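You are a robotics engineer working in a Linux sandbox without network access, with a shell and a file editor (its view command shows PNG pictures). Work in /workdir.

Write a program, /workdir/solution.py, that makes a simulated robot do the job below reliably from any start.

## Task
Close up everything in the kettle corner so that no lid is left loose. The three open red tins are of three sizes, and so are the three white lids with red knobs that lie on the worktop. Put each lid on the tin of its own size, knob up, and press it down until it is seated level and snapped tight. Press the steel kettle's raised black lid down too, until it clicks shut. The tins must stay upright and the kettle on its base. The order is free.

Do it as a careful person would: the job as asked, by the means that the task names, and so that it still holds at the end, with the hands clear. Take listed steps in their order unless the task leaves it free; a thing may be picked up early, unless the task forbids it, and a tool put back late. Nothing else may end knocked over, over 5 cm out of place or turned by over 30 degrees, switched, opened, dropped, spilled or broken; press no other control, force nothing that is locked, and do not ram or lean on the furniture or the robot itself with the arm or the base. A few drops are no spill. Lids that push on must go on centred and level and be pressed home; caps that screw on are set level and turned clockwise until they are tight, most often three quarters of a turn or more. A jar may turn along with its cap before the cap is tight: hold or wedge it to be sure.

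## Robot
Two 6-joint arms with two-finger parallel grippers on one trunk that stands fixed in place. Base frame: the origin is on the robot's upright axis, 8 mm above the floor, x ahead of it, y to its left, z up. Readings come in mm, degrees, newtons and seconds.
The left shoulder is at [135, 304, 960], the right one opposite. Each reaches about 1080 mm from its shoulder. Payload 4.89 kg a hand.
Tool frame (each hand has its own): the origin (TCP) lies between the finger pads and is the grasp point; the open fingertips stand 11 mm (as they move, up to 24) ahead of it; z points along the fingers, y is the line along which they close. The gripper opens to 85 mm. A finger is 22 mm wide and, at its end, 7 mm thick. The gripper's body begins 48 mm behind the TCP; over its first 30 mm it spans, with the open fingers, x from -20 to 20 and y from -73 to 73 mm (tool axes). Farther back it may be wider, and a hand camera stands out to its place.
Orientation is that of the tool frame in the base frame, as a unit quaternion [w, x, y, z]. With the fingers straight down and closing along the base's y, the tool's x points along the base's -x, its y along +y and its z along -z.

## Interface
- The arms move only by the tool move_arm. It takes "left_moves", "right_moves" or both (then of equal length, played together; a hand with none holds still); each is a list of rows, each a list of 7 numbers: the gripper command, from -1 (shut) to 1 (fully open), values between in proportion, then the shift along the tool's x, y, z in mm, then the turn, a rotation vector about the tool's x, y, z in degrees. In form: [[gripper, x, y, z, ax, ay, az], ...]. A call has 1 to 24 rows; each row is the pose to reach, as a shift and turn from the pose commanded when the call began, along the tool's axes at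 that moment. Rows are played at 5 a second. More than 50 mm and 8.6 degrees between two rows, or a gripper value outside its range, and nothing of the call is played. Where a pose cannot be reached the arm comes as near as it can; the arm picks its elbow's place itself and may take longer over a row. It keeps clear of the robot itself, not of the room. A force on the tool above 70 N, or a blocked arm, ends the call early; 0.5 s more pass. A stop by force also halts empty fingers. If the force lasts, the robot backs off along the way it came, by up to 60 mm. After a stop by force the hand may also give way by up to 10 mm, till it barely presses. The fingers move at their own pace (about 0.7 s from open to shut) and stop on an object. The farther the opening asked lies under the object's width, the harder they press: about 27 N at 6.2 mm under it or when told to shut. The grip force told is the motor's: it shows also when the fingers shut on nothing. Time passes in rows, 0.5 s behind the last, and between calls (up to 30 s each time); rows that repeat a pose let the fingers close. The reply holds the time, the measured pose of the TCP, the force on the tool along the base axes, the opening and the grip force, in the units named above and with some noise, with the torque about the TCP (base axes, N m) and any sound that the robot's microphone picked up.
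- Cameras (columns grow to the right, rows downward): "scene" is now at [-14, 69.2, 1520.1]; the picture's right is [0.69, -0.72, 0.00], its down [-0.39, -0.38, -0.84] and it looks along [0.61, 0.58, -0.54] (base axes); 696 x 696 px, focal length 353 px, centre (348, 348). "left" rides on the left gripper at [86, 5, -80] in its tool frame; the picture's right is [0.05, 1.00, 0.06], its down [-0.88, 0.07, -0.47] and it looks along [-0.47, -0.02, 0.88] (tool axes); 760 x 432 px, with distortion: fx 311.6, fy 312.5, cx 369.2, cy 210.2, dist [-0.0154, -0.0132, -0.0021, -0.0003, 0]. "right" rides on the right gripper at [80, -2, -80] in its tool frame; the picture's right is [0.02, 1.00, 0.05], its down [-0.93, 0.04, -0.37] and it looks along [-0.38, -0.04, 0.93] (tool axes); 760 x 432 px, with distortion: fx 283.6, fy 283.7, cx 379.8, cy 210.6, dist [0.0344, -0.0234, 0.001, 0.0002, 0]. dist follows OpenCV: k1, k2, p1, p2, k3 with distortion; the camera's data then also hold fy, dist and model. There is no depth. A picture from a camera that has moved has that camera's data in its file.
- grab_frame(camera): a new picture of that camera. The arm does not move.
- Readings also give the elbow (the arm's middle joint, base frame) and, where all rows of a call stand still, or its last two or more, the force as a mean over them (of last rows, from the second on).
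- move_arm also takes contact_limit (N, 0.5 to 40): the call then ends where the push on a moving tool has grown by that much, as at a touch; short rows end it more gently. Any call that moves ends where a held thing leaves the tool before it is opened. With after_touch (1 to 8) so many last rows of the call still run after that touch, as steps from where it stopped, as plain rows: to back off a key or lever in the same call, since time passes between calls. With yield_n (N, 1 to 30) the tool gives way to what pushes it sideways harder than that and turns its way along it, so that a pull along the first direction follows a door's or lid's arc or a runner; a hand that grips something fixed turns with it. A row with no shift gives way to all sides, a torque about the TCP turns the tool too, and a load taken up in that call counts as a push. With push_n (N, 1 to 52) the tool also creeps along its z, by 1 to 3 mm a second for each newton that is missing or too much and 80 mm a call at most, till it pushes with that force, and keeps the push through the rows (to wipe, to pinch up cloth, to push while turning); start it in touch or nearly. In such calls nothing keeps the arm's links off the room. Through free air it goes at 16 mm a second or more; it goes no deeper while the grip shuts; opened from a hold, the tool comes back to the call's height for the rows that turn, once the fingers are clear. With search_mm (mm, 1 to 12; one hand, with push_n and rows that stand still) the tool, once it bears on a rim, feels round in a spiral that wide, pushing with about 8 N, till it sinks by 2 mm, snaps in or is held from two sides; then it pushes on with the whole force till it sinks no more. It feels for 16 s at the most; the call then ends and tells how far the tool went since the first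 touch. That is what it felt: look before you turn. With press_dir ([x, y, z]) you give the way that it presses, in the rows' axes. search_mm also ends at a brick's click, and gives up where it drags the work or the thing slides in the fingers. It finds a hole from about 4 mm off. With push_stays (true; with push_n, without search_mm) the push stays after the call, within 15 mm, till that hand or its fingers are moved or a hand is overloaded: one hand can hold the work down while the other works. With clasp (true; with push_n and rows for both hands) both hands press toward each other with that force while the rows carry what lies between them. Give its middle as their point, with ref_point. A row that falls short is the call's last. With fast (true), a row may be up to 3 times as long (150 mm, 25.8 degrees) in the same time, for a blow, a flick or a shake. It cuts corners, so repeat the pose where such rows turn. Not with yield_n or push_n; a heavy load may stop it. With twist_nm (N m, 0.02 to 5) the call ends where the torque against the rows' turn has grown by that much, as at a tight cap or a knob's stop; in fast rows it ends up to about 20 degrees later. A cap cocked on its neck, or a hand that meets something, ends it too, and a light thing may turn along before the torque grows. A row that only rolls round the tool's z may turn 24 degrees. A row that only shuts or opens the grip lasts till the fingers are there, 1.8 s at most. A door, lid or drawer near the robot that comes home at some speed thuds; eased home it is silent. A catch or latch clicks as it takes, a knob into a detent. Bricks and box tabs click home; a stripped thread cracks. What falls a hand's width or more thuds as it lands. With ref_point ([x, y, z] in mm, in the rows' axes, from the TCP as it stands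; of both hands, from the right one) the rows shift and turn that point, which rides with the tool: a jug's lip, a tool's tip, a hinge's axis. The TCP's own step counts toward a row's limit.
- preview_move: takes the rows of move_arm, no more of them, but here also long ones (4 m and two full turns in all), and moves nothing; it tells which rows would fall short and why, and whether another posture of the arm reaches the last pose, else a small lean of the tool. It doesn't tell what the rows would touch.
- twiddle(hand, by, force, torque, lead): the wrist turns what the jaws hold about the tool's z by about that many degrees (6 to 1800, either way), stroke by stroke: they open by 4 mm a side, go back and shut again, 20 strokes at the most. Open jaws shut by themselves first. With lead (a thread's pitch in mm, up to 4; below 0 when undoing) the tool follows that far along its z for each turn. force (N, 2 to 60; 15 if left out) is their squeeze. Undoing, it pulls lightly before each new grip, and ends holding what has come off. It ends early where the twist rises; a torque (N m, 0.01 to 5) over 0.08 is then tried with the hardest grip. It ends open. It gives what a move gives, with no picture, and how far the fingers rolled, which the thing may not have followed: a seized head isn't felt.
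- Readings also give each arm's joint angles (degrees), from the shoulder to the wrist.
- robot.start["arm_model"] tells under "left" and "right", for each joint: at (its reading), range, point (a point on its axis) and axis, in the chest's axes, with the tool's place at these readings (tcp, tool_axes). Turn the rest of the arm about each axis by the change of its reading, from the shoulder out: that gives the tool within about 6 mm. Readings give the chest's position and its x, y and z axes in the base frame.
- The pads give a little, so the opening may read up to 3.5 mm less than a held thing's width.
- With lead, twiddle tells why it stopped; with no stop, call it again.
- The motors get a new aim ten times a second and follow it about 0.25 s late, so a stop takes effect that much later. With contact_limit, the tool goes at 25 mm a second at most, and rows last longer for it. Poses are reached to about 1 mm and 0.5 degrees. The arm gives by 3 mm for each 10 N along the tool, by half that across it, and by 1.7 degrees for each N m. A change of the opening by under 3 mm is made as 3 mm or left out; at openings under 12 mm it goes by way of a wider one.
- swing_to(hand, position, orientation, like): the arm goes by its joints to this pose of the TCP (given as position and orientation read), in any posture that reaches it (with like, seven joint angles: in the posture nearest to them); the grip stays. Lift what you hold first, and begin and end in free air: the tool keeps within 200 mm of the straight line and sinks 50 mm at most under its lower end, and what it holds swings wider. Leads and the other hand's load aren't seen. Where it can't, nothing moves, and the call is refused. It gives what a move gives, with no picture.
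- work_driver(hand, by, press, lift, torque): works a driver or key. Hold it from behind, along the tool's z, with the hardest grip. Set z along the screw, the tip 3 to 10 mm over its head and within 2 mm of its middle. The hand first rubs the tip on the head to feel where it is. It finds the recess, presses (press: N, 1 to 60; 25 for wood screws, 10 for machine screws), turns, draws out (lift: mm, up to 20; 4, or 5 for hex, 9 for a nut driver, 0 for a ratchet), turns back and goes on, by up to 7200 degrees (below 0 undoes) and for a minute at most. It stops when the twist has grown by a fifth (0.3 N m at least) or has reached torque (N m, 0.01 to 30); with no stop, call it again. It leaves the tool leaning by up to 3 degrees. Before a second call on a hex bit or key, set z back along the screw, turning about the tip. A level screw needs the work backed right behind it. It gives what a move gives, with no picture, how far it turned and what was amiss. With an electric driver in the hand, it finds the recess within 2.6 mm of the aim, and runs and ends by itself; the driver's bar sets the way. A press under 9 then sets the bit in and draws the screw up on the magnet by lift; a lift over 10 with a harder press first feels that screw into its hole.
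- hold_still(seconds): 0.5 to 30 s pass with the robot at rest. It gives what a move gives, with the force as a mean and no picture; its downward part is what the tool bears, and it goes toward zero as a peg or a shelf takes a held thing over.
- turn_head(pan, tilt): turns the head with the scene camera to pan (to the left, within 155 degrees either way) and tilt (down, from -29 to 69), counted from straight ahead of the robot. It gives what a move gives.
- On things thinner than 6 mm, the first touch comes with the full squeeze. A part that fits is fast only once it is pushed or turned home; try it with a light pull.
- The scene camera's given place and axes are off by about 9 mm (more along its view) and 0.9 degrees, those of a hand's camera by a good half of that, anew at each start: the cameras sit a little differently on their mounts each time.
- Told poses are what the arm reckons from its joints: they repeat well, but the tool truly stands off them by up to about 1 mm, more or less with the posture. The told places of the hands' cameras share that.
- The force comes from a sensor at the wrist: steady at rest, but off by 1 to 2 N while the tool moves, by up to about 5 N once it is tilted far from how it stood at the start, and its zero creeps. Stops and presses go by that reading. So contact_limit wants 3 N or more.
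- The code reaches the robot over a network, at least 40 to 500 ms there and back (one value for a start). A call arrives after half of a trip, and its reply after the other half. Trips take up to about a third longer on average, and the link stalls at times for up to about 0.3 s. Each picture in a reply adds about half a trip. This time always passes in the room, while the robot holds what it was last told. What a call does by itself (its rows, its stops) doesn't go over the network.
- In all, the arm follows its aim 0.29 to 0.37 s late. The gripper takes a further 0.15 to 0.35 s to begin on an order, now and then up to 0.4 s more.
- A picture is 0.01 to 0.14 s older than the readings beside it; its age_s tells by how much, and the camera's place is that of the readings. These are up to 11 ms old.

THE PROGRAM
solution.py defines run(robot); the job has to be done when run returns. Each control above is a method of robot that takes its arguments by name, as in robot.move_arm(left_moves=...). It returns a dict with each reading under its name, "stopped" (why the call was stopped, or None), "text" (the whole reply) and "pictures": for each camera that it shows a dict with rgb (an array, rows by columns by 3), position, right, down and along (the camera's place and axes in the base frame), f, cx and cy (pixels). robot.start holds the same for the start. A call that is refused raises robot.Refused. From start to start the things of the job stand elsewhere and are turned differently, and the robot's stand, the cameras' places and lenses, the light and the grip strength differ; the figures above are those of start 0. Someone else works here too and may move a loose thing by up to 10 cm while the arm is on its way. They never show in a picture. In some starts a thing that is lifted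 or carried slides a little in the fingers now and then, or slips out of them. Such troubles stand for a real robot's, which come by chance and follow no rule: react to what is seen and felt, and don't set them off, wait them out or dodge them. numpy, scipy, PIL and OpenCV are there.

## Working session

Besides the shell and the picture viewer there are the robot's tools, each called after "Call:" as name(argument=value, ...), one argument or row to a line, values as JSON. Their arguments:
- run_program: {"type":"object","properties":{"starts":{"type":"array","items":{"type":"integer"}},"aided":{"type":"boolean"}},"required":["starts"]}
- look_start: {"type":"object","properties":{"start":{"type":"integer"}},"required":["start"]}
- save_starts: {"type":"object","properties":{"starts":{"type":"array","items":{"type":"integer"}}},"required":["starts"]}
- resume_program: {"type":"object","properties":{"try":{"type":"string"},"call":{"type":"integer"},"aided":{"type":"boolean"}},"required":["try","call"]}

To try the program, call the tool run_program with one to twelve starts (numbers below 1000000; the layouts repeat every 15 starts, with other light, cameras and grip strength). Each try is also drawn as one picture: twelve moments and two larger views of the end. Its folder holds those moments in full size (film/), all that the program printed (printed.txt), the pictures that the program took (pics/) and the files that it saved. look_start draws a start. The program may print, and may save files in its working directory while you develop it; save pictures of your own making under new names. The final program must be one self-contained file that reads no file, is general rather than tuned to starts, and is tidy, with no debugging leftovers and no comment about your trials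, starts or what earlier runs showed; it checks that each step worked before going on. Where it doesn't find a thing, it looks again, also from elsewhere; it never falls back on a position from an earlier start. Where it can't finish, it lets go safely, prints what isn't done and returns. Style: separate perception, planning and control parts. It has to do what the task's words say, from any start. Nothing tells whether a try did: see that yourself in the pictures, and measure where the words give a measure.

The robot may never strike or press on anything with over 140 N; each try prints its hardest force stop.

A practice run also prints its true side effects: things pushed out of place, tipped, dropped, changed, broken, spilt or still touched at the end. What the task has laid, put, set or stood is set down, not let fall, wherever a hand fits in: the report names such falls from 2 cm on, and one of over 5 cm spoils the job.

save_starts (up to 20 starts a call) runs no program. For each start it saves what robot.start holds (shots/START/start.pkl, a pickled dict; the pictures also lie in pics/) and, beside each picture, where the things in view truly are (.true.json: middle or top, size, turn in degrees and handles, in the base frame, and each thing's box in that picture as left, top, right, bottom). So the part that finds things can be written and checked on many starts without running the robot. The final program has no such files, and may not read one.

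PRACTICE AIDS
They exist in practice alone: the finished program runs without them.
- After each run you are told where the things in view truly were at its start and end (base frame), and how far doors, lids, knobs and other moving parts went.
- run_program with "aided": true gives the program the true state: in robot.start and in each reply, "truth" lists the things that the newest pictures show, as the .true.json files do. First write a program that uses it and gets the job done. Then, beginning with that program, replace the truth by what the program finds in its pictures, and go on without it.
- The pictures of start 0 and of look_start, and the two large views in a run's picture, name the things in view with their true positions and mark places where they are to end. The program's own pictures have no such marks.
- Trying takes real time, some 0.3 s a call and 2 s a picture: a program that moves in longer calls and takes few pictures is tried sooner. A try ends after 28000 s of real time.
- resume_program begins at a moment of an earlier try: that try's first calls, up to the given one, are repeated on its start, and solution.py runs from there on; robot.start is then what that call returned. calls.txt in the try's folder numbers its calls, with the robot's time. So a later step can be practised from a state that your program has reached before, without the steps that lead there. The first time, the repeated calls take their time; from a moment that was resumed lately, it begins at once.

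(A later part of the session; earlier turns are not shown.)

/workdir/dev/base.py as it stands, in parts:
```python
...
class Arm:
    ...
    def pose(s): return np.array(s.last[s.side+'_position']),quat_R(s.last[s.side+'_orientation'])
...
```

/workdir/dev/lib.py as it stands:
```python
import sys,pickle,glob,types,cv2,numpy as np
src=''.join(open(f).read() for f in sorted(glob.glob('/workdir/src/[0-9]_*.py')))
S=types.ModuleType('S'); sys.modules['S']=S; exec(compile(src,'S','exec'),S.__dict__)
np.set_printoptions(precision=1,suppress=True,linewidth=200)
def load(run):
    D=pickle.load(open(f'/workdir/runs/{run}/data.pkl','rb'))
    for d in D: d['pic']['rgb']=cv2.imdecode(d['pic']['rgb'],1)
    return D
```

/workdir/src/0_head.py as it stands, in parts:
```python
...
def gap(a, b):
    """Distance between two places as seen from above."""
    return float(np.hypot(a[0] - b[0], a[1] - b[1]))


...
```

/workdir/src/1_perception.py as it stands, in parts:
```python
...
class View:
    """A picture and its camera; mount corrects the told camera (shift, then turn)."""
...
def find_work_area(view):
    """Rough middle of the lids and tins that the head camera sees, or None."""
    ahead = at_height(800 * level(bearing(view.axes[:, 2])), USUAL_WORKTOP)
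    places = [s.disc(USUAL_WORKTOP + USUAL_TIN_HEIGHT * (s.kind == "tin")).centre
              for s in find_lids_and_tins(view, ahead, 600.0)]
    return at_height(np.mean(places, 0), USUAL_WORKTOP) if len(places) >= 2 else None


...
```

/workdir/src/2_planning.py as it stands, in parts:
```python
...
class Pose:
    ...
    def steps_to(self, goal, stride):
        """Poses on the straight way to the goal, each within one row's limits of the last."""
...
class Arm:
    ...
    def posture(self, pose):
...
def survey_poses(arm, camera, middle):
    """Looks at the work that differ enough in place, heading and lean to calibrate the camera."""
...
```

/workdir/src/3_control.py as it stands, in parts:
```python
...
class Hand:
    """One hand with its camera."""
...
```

Call:
run_program(
  starts=[0,1,2,3,4,5,7,8],
  aided=true,
)

```text
start 0: the program ran to its end; ended at 520 s after 257 calls; force stops 0; side effects: none; picture: runs/008_start0/film.png
truly, at the start (base frame, mm): tea tin middle [538.0, 609.0, 954.0], turned -130.0 degrees; salt tin middle [347.0, 777.0, 947.0], turned 172.0 degrees; sugar tin middle [621.0, 402.0, 962.0], turned 73.0 degrees; kettle lid middle [671.0, 744.0, 1183.0], turned to 82.0 degrees (shut 0.0, open 82.0); tea tin lid middle [389.0, 619.0, 916.0], turned -159.0 degrees; sugar tin lid middle [520.0, 484.0, 916.0], turned -95.0 degrees
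truly, at the end (base frame, mm): tea tin middle [538.0, 609.0, 954.0], turned -130.0 degrees; salt tin middle [347.0, 777.0, 947.0], turned 172.0 degrees; sugar tin middle [620.0, 401.0, 962.0], turned 73.0 degrees; kettle lid middle [719.0, 740.0, 1127.0], turned to -0.0 degrees (shut 0.0, open 82.0); sugar tin lid middle [620.0, 401.0, 1036.0], turned -95.0 degrees
truly, parts that move: kettle lid turns from 0 (shut) to 82 (open) degrees: 82 at the start, -0 to 82 on the way, -0 at the end; coffee maker lid turns from 0 (shut) to 95 (open) degrees: -0 at the start, -0 to -0 on the way, -0 at the end; kettle switch turns from 0 (shut) to 14 (open) degrees: 0 at the start, 0 to 0 on the way, 0 at the end; coffee maker switch turns from -18 (shut) to 18 (open) degrees: -18 at the start, -18 to -18 on the way, -18 at the end; top cutlery unit drawer slides from 0 (shut) to 475 (open) mm: 0 at the start, 0 to 0 on the way, 0 at the end; second cutlery unit drawer slides from 0 (shut) to 475 (open) mm: 0 at the start, 0 to 0 on the way, 0 at the end; toaster cancel button slides from 0 (shut) to 2 (open) mm: -0 at the start, -0 to -0 on the way, -0 at the end; front right hob knob turns from 0 (shut) to 180 (open) degrees: 0 at the start, 0 to 0 on the way, 0 at the end
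Closing the kettle: the lid is up again.
Closing the kettle: the lid did not click.
Closing the kettle: the lid did not click.
Closing the kettle: the lid did not click.
Closing the kettle: the lid did not click.
Closed the tin of about 100 mm.
Closed the tin of about 90 mm.
Closed the tin of about 80 mm.

start 1: the program ran to its end; ended at 224 s after 109 calls; force stops 0; side effects: none; picture: runs/008_start1/film.png
truly, at the start (base frame, mm): tea tin middle [803.0, -118.0, 969.0], turned 173.0 degrees; salt tin middle [742.0, 126.0, 961.0], turned 86.0 degrees; sugar tin middle [707.0, -405.0, 976.0], turned -137.0 degrees; kettle lid middle [971.0, -167.0, 1197.0], turned to 82.0 degrees (shut 0.0, open 82.0)
truly, at the end (base frame, mm): tea tin middle [802.0, -118.0, 969.0], turned 173.0 degrees; salt tin middle [742.0, 127.0, 961.0], turned 86.0 degrees; sugar tin middle [707.0, -405.0, 976.0], turned -137.0 degrees; kettle lid middle [996.0, -209.0, 1141.0], turned to -0.0 degrees (shut 0.0, open 82.0)
truly, parts that move: kettle lid turns from 0 (shut) to 82 (open) degrees: 82 at the start, -0 to 82 on the way, -0 at the end; coffee maker lid turns from 0 (shut) to 95 (open) degrees: -0 at the start, -0 to -0 on the way, -0 at the end; front right hob knob turns from 0 (shut) to 180 (open) degrees: 0 at the start, 0 to 0 on the way, 0 at the end; kettle switch turns from 0 (shut) to 14 (open) degrees: 0 at the start, 0 to 0 on the way, 0 at the end; coffee maker switch turns from -18 (shut) to 18 (open) degrees: -18 at the start, -18 to -18 on the way, -18 at the end; top cutlery unit drawer slides from 0 (shut) to 475 (open) mm: 0 at the start, 0 to 0 on the way, 0 at the end; second cutlery unit drawer slides from 0 (shut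) to 475 (open) mm: 0 at the start, 0 to 0 on the way, 0 at the end; toaster cancel button slides from 0 (shut) to 2 (open) mm: -0 at the start, -0 to -0 on the way, -0 at the end
Closed the kettle.
Closed the tin of about 100 mm.
Closed the tin of about 90 mm.
Closed the tin of about 80 mm.

start 2: the program ran to its end; ended at 206 s after 107 calls; force stops 0; side effects: none; picture: runs/008_start2/film.png
truly, at the start (base frame, mm): tea tin middle [823.0, -69.0, 953.0], turned 175.0 degrees; salt tin middle [800.0, 173.0, 945.0], turned 87.0 degrees; sugar tin middle [657.0, -371.0, 960.0], turned -23.0 degrees; kettle lid middle [992.0, -112.0, 1181.0], turned to 82.0 degrees (shut 0.0, open 82.0)
truly, at the end (base frame, mm): tea tin middle [822.0, -68.0, 953.0], turned 175.0 degrees; salt tin middle [800.0, 174.0, 945.0], turned 87.0 degrees; sugar tin middle [657.0, -371.0, 960.0], turned -23.0 degrees; kettle lid middle [1019.0, -153.0, 1125.0], turned to -0.0 degrees (shut 0.0, open 82.0); sugar tin lid middle [657.0, -371.0, 1035.0], turned -132.0 degrees
truly, parts that move: kettle lid turns from 0 (shut) to 82 (open) degrees: 82 at the start, -0 to 82 on the way, -0 at the end; coffee maker lid turns from 0 (shut) to 95 (open) degrees: -0 at the start, -0 to -0 on the way, -0 at the end; kettle switch turns from 0 (shut) to 14 (open) degrees: 0 at the start, 0 to 0 on the way, 0 at the end; coffee maker switch turns from -18 (shut) to 18 (open) degrees: -18 at the start, -18 to -18 on the way, -18 at the end; top cutlery unit drawer slides from 0 (shut) to 475 (open) mm: 0 at the start, 0 to 0 on the way, 0 at the end; second cutlery unit drawer slides from 0 (shut) to 475 (open) mm: 0 at the start, 0 to 0 on the way, 0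 at the end; front right hob knob turns from 0 (shut) to 180 (open) degrees: 0 at the start, 0 to 0 on the way, 0 at the end; back right hob knob turns from 0 (shut) to 180 (open) degrees: 0 at the start, 0 to 0 on the way, 0 at the end
Closed the kettle.
Closed the tin of about 100 mm.
Closed the tin of about 90 mm.
Closed the tin of about 80 mm.

start 3: the program crashed; ended at 5 s after 1 calls; force stops 0; side effects: none; picture: runs/008_start3/film.png
truly, at the start (base frame, mm): tea tin middle [607.0, 541.0, 959.0], turned -139.0 degrees; salt tin middle [411.0, 761.0, 951.0], turned -102.0 degrees; sugar tin middle [671.0, 396.0, 966.0], turned 131.0 degrees; kettle lid middle [636.0, 749.0, 1187.0], turned to 82.0 degrees (shut 0.0, open 82.0)
truly, at the end (base frame, mm): tea tin middle [607.0, 541.0, 959.0], turned -139.0 degrees; salt tin middle [411.0, 761.0, 951.0], turned -102.0 degrees; sugar tin middle [671.0, 396.0, 966.0], turned 131.0 degrees; kettle lid middle [636.0, 749.0, 1187.0], turned to 82.0 degrees (shut 0.0, open 82.0)
truly, parts that move: kettle lid turns from 0 (shut) to 82 (open) degrees: 82 at the start, 82 to 82 on the way, 82 at the end
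Traceback (most recent call last):
  File "solution.py", line 1257, in run
    try: j.run()
         ~~~~~^^
  File "solution.py", line 1192, in run
    self.find_everything()
    ~~~~~~~~~~~~~~~~~~~~^^
  File "solution.py", line 1025, in find_everything
    self.survey(hand, middle)
    ~~~~~~~~~~~^^^^^^^^^^^^^^
  File "solution.py", line 1245, in f
    t=_time.process_time(); r=g(self,*a,**k)
                              ~^^^^^^^^^^^^^
  File "solution.py", line 1000, in survey
    self.travel(hand, pose)
    ~~~~~~~~~~~^^^^^^^^^^^^
  File "solution.py", line 963, in travel
    hand.move(*self.space(hand).route(hand.pose, goal, lowest))
               ~~~~~~~~~~~~~~~~~~~~~~^^^^^^^^^^^^^^^^^^^^^^^^^
  File "solution.py", line 681, in route
    raise StepFailed("there is no clear way for the arm")
<run_path>.StepFailed: there is no clear way for the arm

start 4: the program ran to its end; ended at 443 s after 210 calls; force stops 0; side effects: none; picture: runs/008_start4/film.png
truly, at the start (base frame, mm): tea tin middle [834.0, 166.0, 958.0], turned -174.0 degrees; salt tin middle [874.0, 361.0, 951.0], turned -36.0 degrees; sugar tin middle [764.0, -204.0, 966.0], turned -86.0 degrees; kettle lid middle [1008.0, 154.0, 1187.0], turned to 82.0 degrees (shut 0.0, open 82.0)
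truly, at the end (base frame, mm): tea tin middle [833.0, 166.0, 958.0], turned -175.0 degrees; salt tin middle [874.0, 361.0, 951.0], turned -36.0 degrees; sugar tin middle [763.0, -202.0, 966.0], turned -86.0 degrees; kettle lid middle [1042.0, 118.0, 1131.0], turned to -0.0 degrees (shut 0.0, open 82.0)
truly, parts that move: kettle lid turns from 0 (shut) to 82 (open) degrees: 82 at the start, -0 to 82 on the way, -0 at the end; coffee maker lid turns from 0 (shut) to 95 (open) degrees: -0 at the start, -0 to -0 on the way, -0 at the end; kettle switch turns from 0 (shut) to 14 (open) degrees: 0 at the start, 0 to 0 on the way, 0 at the end; coffee maker switch turns from -18 (shut) to 18 (open) degrees: -18 at the start, -18 to -18 on the way, -18 at the end; top cutlery unit drawer slides from 0 (shut) to 475 (open) mm: 0 at the start, 0 to 0 on the way, 0 at the end; second cutlery unit drawer slides from 0 (shut) to 475 (open) mm: 0 at the start, 0 to 0 on the way, 0 at the end; toaster cancel button slides from 0 (shut) to 2 (open) mm: -0 at the start, -0 to -0 on the way, -0 at the end; toaster browning dial turns from 0 (shut) to 250 (open) degrees: 100 at the start, 100 to 100 on the way, 100 at the end
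Closed the kettle.
Closed the tin of about 100 mm.
Closed the tin of about 90 mm.
Closing the tin of about 80 mm: there is no clear way for the arm.
Closing the tin of about 80 mm: there is no clear way for the arm.
Closing the tin of about 80 mm: there is no clear way for the arm.
Closing the tin of about 80 mm: there is no clear way for the arm.
Closing the tin of about 80 mm: there is no clear way for the arm.

start 5: the program crashed; ended at 5 s after 1 calls; force stops 0; side effects: none; picture: runs/008_start5/film.png
truly, at the start (base frame, mm): tea tin middle [587.0, -547.0, 956.0], turned 149.0 degrees; salt tin middle [719.0, -337.0, 948.0], turned -56.0 degrees; sugar tin middle [408.0, -673.0, 963.0], turned -45.0 degrees; kettle lid middle [718.0, -659.0, 1184.0], turned to 82.0 degrees (shut 0.0, open 82.0)
truly, at the end (base frame, mm): tea tin middle [587.0, -547.0, 956.0], turned 149.0 degrees; salt tin middle [719.0, -337.0, 948.0], turned -56.0 degrees; sugar tin middle [408.0, -673.0, 963.0], turned -45.0 degrees; kettle lid middle [718.0, -659.0, 1184.0], turned to 82.0 degrees (shut 0.0, open 82.0)
truly, parts that move: kettle lid turns from 0 (shut) to 82 (open) degrees: 82 at the start, 82 to 82 on the way, 82 at the end
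Traceback (most recent call last):
  File "solution.py", line 1257, in run
    try: j.run()
         ~~~~~^^
  File "solution.py", line 1192, in run
    self.find_everything()
    ~~~~~~~~~~~~~~~~~~~~^^
  File "solution.py", line 1025, in find_everything
    self.survey(hand, middle)
    ~~~~~~~~~~~^^^^^^^^^^^^^^
  File "solution.py", line 1245, in f
    t=_time.process_time(); r=g(self,*a,**k)
                              ~^^^^^^^^^^^^^
  File "solution.py", line 1000, in survey
    self.travel(hand, pose)
    ~~~~~~~~~~~^^^^^^^^^^^^
  File "solution.py", line 963, in travel
    hand.move(*self.space(hand).route(hand.pose, goal, lowest))
               ~~~~~~~~~~~~~~~~~~~~~~^^^^^^^^^^^^^^^^^^^^^^^^^
  File "solution.py", line 681, in route
    raise StepFailed("there is no clear way for the arm")
<run_path>.StepFailed: there is no clear way for the arm

start 7: the program ran to its end; ended at 238 s after 115 calls; force stops 0; side effects: none; picture: runs/008_start7/film.png
truly, at the start (base frame, mm): tea tin middle [824.0, -39.0, 970.0], turned 179.0 degrees; salt tin middle [826.0, 204.0, 962.0], turned 137.0 degrees; sugar tin middle [701.0, -258.0, 977.0], turned -50.0 degrees; kettle lid middle [996.0, -72.0, 1198.0], turned to 82.0 degrees (shut 0.0, open 82.0)
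truly, at the end (base frame, mm): tea tin middle [823.0, -39.0, 970.0], turned 179.0 degrees; salt tin middle [826.0, 204.0, 962.0], turned 137.0 degrees; sugar tin middle [701.0, -258.0, 977.0], turned -50.0 degrees; kettle lid middle [1025.0, -111.0, 1142.0], turned to -0.0 degrees (shut 0.0, open 82.0)
truly, parts that move: kettle lid turns from 0 (shut) to 82 (open) degrees: 82 at the start, -0 to 82 on the way, -0 at the end; front right hob knob turns from 0 (shut) to 180 (open) degrees: 0 at the start, 0 to 0 on the way, 0 at the end; back right hob knob turns from 0 (shut) to 180 (open) degrees: 0 at the start, 0 to 0 on the way, 0 at the end; kettle switch turns from 0 (shut) to 14 (open) degrees: 0 at the start, 0 to 0 on the way, 0 at the end; coffee maker lid turns from 0 (shut) to 95 (open) degrees: -0 at the start, -0 to -0 on the way, -0 at the end; coffee maker switch turns from -18 (shut) to 18 (open) degrees: -18 at the start, -18 to -18 on the way, -18 at the end; top cutlery unit drawer slides from 0 (shut) to 475 (open) mm: 0 at the start, 0 to 0 on the way, 0 at the end; second cutlery unit drawer slides from 0 (shut) to 475 (open) mm: 0 at the start, 0 to 0 on the way, 0 at the end
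Closed the kettle.
Closed the tin of about 100 mm.
Closed the tin of about 90 mm.
Closed the tin of about 80 mm.

start 8: the program ran to its end; ended at 231 s after 112 calls; force stops 0; side effects: none; picture: runs/008_start8/film.png
truly, at the start (base frame, mm): tea tin middle [807.0, -156.0, 968.0], turned -2.0 degrees; salt tin middle [684.0, 111.0, 961.0], turned 88.0 degrees; sugar tin middle [722.0, -300.0, 976.0], turned 88.0 degrees; kettle lid middle [985.0, -154.0, 1197.0], turned to 82.0 degrees (shut 0.0, open 82.0)
truly, at the end (base frame, mm): tea tin middle [807.0, -156.0, 968.0], turned -2.0 degrees; salt tin middle [684.0, 111.0, 961.0], turned 88.0 degrees; sugar tin middle [722.0, -300.0, 976.0], turned 88.0 degrees; kettle lid middle [1010.0, -196.0, 1141.0], turned to -0.0 degrees (shut 0.0, open 82.0)
truly, parts that move: kettle lid turns from 0 (shut) to 82 (open) degrees: 82 at the start, -0 to 82 on the way, -0 at the end; kettle switch turns from 0 (shut) to 14 (open) degrees: 0 at the start, 0 to 0 on the way, 0 at the end; coffee maker lid turns from 0 (shut) to 95 (open) degrees: -0 at the start, -0 to -0 on the way, -0 at the end; coffee maker switch turns from -18 (shut) to 18 (open) degrees: -18 at the start, -18 to -18 on the way, -18 at the end; top cutlery unit drawer slides from 0 (shut) to 475 (open) mm: 0 at the start, 0 to 0 on the way, 0 at the end; second cutlery unit drawer slides from 0 (shut) to 475 (open) mm: 0 at the start, 0 to 0 on the way, 0 at the end; front right hob knob turns from 0 (shut) to 180 (open) degrees: 0 at the start, 0 to 0 on the way, 0 at the end; back right hob knob turns from 0 (shut) to 180 (open) degrees: 0 at the start, 0 to 0 on the way, 0 at the end
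Closed the kettle.
Closed the tin of about 100 mm.
Closed the tin of about 90 mm.
Closed the tin of about 80 mm.
```

```bash
cd /workdir && for s in 0 1 2 4 7 8; do echo "== $s"; grep -E "TRUTH moved.*tin|tilt" runs/008_start$s/log.txt | cut -c1-140; grep -E "= survey" runs/008_start$s/log.txt | head -2| cut -c1-270; grep -E "choose" runs/008_start$s/log.txt | cut -d' ' -f6- | tr '\n' ';'; echo; grep -E "snap|click" runs/008_start$s/log.txt | grep -o "push_n': [0-9]*" | tr '\n' ' '; done; grep -n -A22 "> pick_lid" runs/008_start4/log.txt | sed -n 49,75p | cut -c1-150
```

```text
== 0
= survey #14 pic5 cpu5.5 left mount [-4.4  1.7  4.2  0.1  0.5  0.1] top 902.4 l46.6e[-0.9  0.6  0.4] l51.7e[-0.8  1.1 -0.3] t47.4e[-0.2  0.3 -0.7] l41.6e[-1.2  1.2  1.5] t42.1e[-0.5  0.5 -0. ] t36.6e[-0.4  0.3  0.3] Kettle(foot=array([722.2, 742.6, 902.4]), yaw=np.float
= survey #38 pic12 cpu4.2 left mount [-4.2  1.5  4.6  0.   0.5  0.1] top 902.4 l46.6e[-0.5  0.4  0.5] l51.7e[-0.8  0.8  0.1] t47.4e[-0.3  0.4 -0.4] l41.6e[-0.9  0.9  1.1] t42.1e[-0.4  0.4 -0.2] t36.6e[-0.   0.1  0. ] Kettle(foot=array([724.3, 743.6, 902.4]), yaw=np.floa
left heading 66 lean 40;left heading 66 lean 50;left heading 66 lean 30;left heading 66 lean 60;left heading 66 lean 20;left heading 138 lean 6;left heading 141 lean 18;left heading 204 lean 24;
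push_n': 10 push_n': 10 push_n': 20 push_n': 10 == 1
= survey #14 pic5 cpu4.9 right mount [ 0.9 -0.7 -0.9 -0.2 -0.2 -0. ] top 916.7 l52.0e[0.5 0.5 0.5] l46.7e[0.  1.1 0.7] t41.6e[0.1 0.7 0.7] t36.2e[0.7 0.6 0.4] t46.9e[0.1 0.3 1.1] l41.8e[290.1  52.1   0.9] Kettle(foot=array([1001.4, -211.7,  916.7]), yaw=np.float64(123.2
= survey #82 pic24 cpu3.1 left mount [ 1.6 -3.8  8.8 -0.2  0.6 -0.5] top 916.7 l46.7e[ 0.4  1.3 -0.9] t36.2e[0.7 1.2 0.7] l41.8e[0.1 1.8 1.5] l52.0e[ 0.7  0.5 -1.8] Kettle(foot=array([1001.4, -211.7,  916.7]), yaw=np.float64(123.29226072687703), scale=np.float64(0.97667
right heading 342 lean 60;right heading 320 lean 24;right heading 342 lean 24;left heading 318 lean 36;
push_n': 10 push_n': 20 push_n': 20 push_n': 20 == 2
= survey #14 pic5 cpu5.1 right mount [ 0.9  2.  -2.1  0.   0.2  0.3] top 900.7 l51.7e[-0.  -0.3  0.2] l41.6e[288.5  51.7   1.1] l46.5e[-0.3 -0.5  0.7] t41.7e[-0.7 -0.8  0.3] t47.2e[-0.5 -1.1  0.1] t36.0e[-0.5 -1.2  0.5] Kettle(foot=array([1020.5, -156.7,  900.7]), yaw=n
= survey #81 pic24 cpu3.4 left mount [ 2.1 -1.  -4.9 -0.  -0.  -0.5] top 900.7 l51.7e[-0.7 -0.9 -2.1] l46.5e[-0.1 -0.7 -2. ] l41.6e[-1.   0.  -0.2] t36.0e[-0.8 -0.6 -0.8] Kettle(foot=array([1020.5, -156.7,  900.7]), yaw=np.float64(126.87188551098006), scale=np.float64(0
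right heading 345 lean 60;right heading 325 lean 24;right heading 325 lean 24;left heading 321 lean 36;
push_n': 20 push_n': 10 push_n': 10 push_n': 10 == 4
= check_held_lid #41 pic10 cpu0.0 held [-9.6  2.1 27.9] None l51.7e[ 0.5 -1.5  1.5]tilt3
= check_held_lid #43 pic11 cpu0.0 held [-9.3  2.1 27.5] None l51.7e[ 0.7 -1.6  2.4]tilt3
= check_held_lid #63 pic16 cpu0.0 held [-7.   3.1 29.4] None l46.6e[ 1.8 -1.3  0.7]tilt5
= check_held_lid #65 pic17 cpu0.0 held [-7.1  3.2 29.3] None l46.6e[ 1.6 -1.3  1.8]tilt5
   TRUTH moved salt tin lid [993.0, 373.0, 944.0] [992.0, 374.0, 920.0] 0 None
   TRUTH moved salt tin lid [992.0, 373.0, 945.0] [992.0, 374.0, 920.0] 0 None
   TRUTH moved salt tin lid [992.0, 373.0, 944.0] [992.0, 373.0, 920.0] 0 None
   TRUTH moved salt tin lid [993.0, 372.0, 945.0] [993.0, 372.0, 920.0] 0 None
   TRUTH moved salt tin lid [992.0, 372.0, 944.0] [992.0, 372.0, 920.0] 0 None
= survey #14 pic5 cpu5.3 left mount [  1.9   4.5 -10.1  -0.    0.4  -0. ] top 907.6 l41.4e[289.8 142.    2.3] l46.6e[-0.4 -0.3  1.6] l51.7e[ 0.  -0.1  1.5] t42.1e[-0.5 -0.4  1.4] t47.3e[-0.2 -0.2  1.1] t36.8e[-0.2 -0.6  1.3] Kettle(foot=array([1047.6,  113.9,  907.6]), 
= survey #97 pic27 cpu3.0 left mount [ 1.3  3.9 -9.9 -0.1  0.4 -0. ] top 907.6 l41.4e[-1.4  0.1  2.3] l51.7e[0.3 0.2 0.3] l46.6e[-0.4  0.1  1.1] t36.8e[-0.6 -0.   0.7] Kettle(foot=array([1047.6,  113.9,  907.6]), yaw=np.float64(136.18161071103725), scale=np.float64(0.97
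left heading 323 lean 70;left heading 12 lean 36;left heading 24 lean 24;left heading 27 lean 18;left heading 347 lean 18;left heading 27 lean 18;left heading 27 lean 24;left heading 347 lean 18;
push_n': 20 push_n': 20 push_n': 10 == 7
= survey #14 pic5 cpu4.7 left mount [ 3.6 -3.8 10.   0.3  0.4  0.2] top 918.2 l46.9e[0.4 0.7 1.2] l41.9e[300.8  77.6   2.3] t42.0e[0.5 0.1 1.8] t47.3e[ 1.  -0.3  0.9] t36.8e[-0.1 -0.1  1.5] l52.2e[1.1 0.7 0.7] Kettle(foot=array([1032.4, -114.4,  918.2]), yaw=np.float64(
= survey #28 pic11 cpu5.9 right mount [ 5.4 -3.6 -1.7  0.1 -0.3  0.5] top 918.2 l52.2e[ 0.3 -0.1  1.1] l41.9e[300.8  76.3   0.7] l46.9e[ 0.  -0.3  0.9] t42.0e[ 0.4 -1.1  1. ] t36.8e[-0.  -1.2  0.8] t47.3e[ 0.4 -1.   1.3] Kettle(foot=array([1033. , -115.1,  918.2]), yaw=
right heading 37 lean 60;right heading 336 lean 24;right heading 336 lean 24;left heading 313 lean 36;
push_n': 20 push_n': 20 push_n': 20 == 8
= check_held_lid #62 pic17 cpu0.0 held [-6.1  0.5 28.6] None l46.6e[0.1 1.2 0.5]tilt1
= survey #14 pic5 cpu4.9 right mount [-3.7 -2.3 -5.1  0.1  0.  -0.3] top 915.9 l51.8e[-1.2 -0.4 -0.1] t41.8e[-0.7 -1.1 -0.6] t47.1e[-0.5 -1.  -0.4] l41.7e[305.8  60.1  -0.6] l46.6e[-0.5 -0.4  0.1] t36.6e[-0.1 -0.4  0.1] Kettle(foot=array([1014.9, -200.2,  915.9]), yaw=n
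= survey #85 pic24 cpu3.2 left mount [-1.4 -0.  -0.3  0.   0.4 -0.3] top 915.9 t36.6e[-0.6  0.9  0.1] l46.6e[-1.   0.5  0. ] l51.8e[-0.4  0.5 -0.8] l41.7e[-1.1  1.6  1.4] Kettle(foot=array([1014.9, -200.2,  915.9]), yaw=np.float64(124.07723037676809), scale=np.float64(0
right heading 343 lean 60;right heading 331 lean 30;right heading 113 lean 24;left heading 319 lean 42;
push_n': 20 push_n': 20 push_n': 20 push_n': 20 84:> pick_lid
85-= choose #72 pic18 cpu0.4 left heading 27 lean 18
86-  #73 t165.5 l n11  [964.3, 373.2, 1069.5] F [0.9, -0.3, 0.3] op 48.4  
87-= refresh #74 pic19 cpu0.1 l41.4e[0.8 0.4 2.3]
88-  #75 t168.2 l n7  [989.1, 372.5, 970.0] F [0.9, -0.4, 0.1] op 48.4  
89-= refresh #76 pic20 cpu0.1 l41.4e[1.  0.1 2.3]
90-> grip_knob
91-  #77 t170.0 l n2  [989.4, 372.5, 963.9] F [1.2, -0.5, 0.1] op 48.4  
92-  #78 t173.0 l n12 {'contact_limit': 4.0} [989.0, 372.6, 937.6] F [0.7, -0.2, 1.4] op 48.4 STOP  row 12 (left hand): the force on the tool changed 
93-  #79 t174.3 l n2  [989.9, 372.7, 941.1] F [0.8, -0.6, -0.2] op 48.4  
94-  #80 t176.7 l n1  [989.8, 372.6, 941.2] F [0.7, -0.4, -0.2] op 23.2  
95-= check_held_lid #81 pic21 cpu0.0 held [-5.2  1.  27.6] None l41.4e[0.5 0.4 2.9]
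96-  #82 t178.5 l n3  [990.0, 372.6, 966.0] F [1.2, -0.6, -0.3] op 23.2  
97-> seat_lid
98-> find_seat
99-> recover
100-> let_go
101-   TRUTH moved salt tin lid [993.0, 373.0, 944.0] [992.0, 374.0, 920.0] 0 None
102-  #83 t180.3 l n1  [990.0, 372.6, 966.1] F [1.3, -0.5, -0.2] op 47.6  
103-  #84 t182.0 l n4  [978.3, 373.5, 1035.9] F [1.0, -0.4, 0.0] op 47.6  
104-  #85 t186.5 l n18  [660.6, 333.8, 1316.8] F [0.9, -0.2, 0.4] op 47.6  
105-  #86 t188.3 l n1  [660.8, 333.9, 1316.8] F [0.7, -0.2, 0.6] op 0.0  
106-  #88 t191.6 l n10  [717.8, 215.8, 1317.8] F [1.2, -0.3, 0.0] op 0.0  
--
112:> pick_lid
113-= choose #97 pic27 cpu0.4 left heading 347 lean 18
114-  #98 t209.7 l n1  [525.1, 277.6, 1317.6] F [2.0, -1.4, -0.1] op 48.0  
```

```bash
cd /workdir && cat > /tmp/e.py <<'E'
import sys; sys.path.insert(0,'/workdir/dev')
from lib import *
for s in (3,5):
    st=pickle.load(open(f'/workdir/shots/{s}/start.pkl','rb'))
    mid=S.find_work_area(S.View(st['pictures']['scene']))
    rb=types.SimpleNamespace(start=st)
    h=min((S.Hand(rb,x) for x in('left','right')),key=lambda h:S.gap(h.arm.base,mid))
    P=S.survey_poses(h.arm,h.camera,mid)
    print(h.side,h.pose,st[h.side+'_joint angles'],P[0],h.arm.base)
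    for p in [h.pose]+h.pose.steps_to(P[0],40)[::2]:
        q=h.arm.posture(p); print(np.array([q.stretch,q.ahead,q.roll,q.skew]))
print()
for s in range(20):
    st=pickle.load(open(f'/workdir/shots/{s}/start.pkl','rb'))
    rb=types.SimpleNamespace(start=st)
    o=[]
    for x in ('left','right'):
        h=S.Hand(rb,x); q=h.arm.posture(h.pose); o+=[h.pose.position,np.array([q.stretch,q.ahead,q.roll])]
    print(s,*o)
E
python3 /tmp/e.py
```

```text
left Pose(position=array([ 242.6,  303. , 1381.3]), heading=180.1145914062378, lean=np.float64(-0.11459140623755681)) [-5.5, -27.6, 0.0, 70.6, 43.1, 90.0, -5.5] Pose(position=array([ 428.8,  719.2, 1315. ]), heading=np.float64(98.06891371153623), lean=np.float64(0.0)) [ 60.2 420.1 960. ]
[666.8  69.9  -5.4  -0. ]
[661.   66.8 -22.8  -0. ]
[652.3  85.7 -53.   -0.1]
[648.8 129.6 -76.6  -0.1]
[652.1 187.2 -96.1  -0. ]
[ 663.3  251.8 -113.5   -0. ]
[ 682.4  320.2 -129.6   -0. ]
right Pose(position=array([ 306.2, -362.4, 1389. ]), heading=179.8854085937622, lean=np.float64(-0.11459140623755681)) [-18.7, -22.4, 0.0, 67.2, 44.9, 90.0, -18.6] Pose(position=array([ 543.3, -657.3, 1315. ]), heading=np.float64(272.2600223945218), lean=np.float64(0.0)) [  60.1 -420.1  960. ]
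[680.4 113.7  18.8   0. ]
[677.9 128.7  28.9   0.1]
[675.4 164.5  47.6   0.1]
[676.6 205.8  64.8   0.1]
[681.8 250.6  80.9   0.1]
[690.9 297.7  96.2   0. ]
[704.  346.4 111.1   0. ]
[720.9 396.1 125.7   0. ]

0 [ 342.6  443.7 1311.9] [612.7 150.  -33. ] [ 387.5   16.8 1349.3] [763.7 429.5 -38.9]
1 [ 382.8   67.  1356.7] [732.6 359.1  31.3] [ 341.3 -184.6 1326.4] [654.5 241.4 -18.5]
2 [ 369.   120.  1309.8] [667.8 309.3  25.9] [ 343.3 -181.1 1310. ] [640.9 245.5 -18.8]
3 [ 242.6  303.  1381.3] [666.8  69.9  -5.4] [ 384.1   52.7 1336.9] [769.4 457.  -42.1]
4 [ 383.4  278.2 1315.9] [639.3 226.4   1.6] [ 378.9  -82.4 1354.1] [723.7 344.7 -29.8]
5 [ 384.8  -51.5 1351.8] [781.1 456.4  41.8] [ 306.2 -362.4 1389. ] [680.4 113.7  18.8]
6 [ 372.7  106.6 1327.6] [689.1 321.5  27.4] [ 334.4 -196.7 1326.9] [650.1 227.5 -16.9]
7 [ 364.6  133.4 1327.2] [677.5 296.4  24.6] [ 356.3 -153.5 1357.4] [695.9 275.  -22.3]
8 [ 378.    87.6 1325.6] [696.5 340.2  29.4] [ 351.6 -164.6 1325.5] [662.2 263.5 -21. ]
9 [ 366.8  126.4 1346.1] [697.4 303.   25.4] [ 339.7 -187.  1342. ] [668.  238.4 -18.1]
10 [ 371.1  113.7 1315.3] [675.7 315.7  26.7] [ 328.1 -207.2 1315.2] [634.7 215.1 -15.2]
11 [ 317.3  462.5 1324.8] [618.8 123.2 -40.4] [ 387.3   24.  1324.8] [746.2 434.9 -39.5]
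12 [ 368.9  120.3 1357.3] [710.3 309.   26. ] [ 341.3 -182.9 1320.7] [649.6 242.3 -18.8]
13 [ 365.3  130.9 1324.8] [676.4 298.6  24.8] [ 320.2 -218.9 1325. ] [639.4 200.4 -13.6]
14 [ 371.2  113.8 1322.4] [681.9 315.6  26.6] [ 353.6 -159.8 1322. ] [661.2 268.8 -21.6]
15 [ 307.5  468.6 1311.5] [604.2 113.7 -43.2] [ 385.1   46.1 1311.7] [746.1 452.1 -41.5]
16 [ 380.4   77.3 1326.1] [701.2 349.4  30.4] [ 322.3 -216.1 1325.9] [641.3 204.  -14.1]
17 [ 360.   146.3 1310.3] [656.3 283.2  23.2] [ 338.9 -189.3 1370.4] [693.7 236.1 -17.8]
18 [ 278.7  383.9 1370.6] [657.3  76.5 -27.7] [ 387.4   18.3 1316.1] [736.6 429.9 -39. ]
19 [ 338.7  188.4 1316.1] [643.  236.3  18.1] [ 373.6 -103.2 1315.6] [680.3 325.1 -27.9]
```

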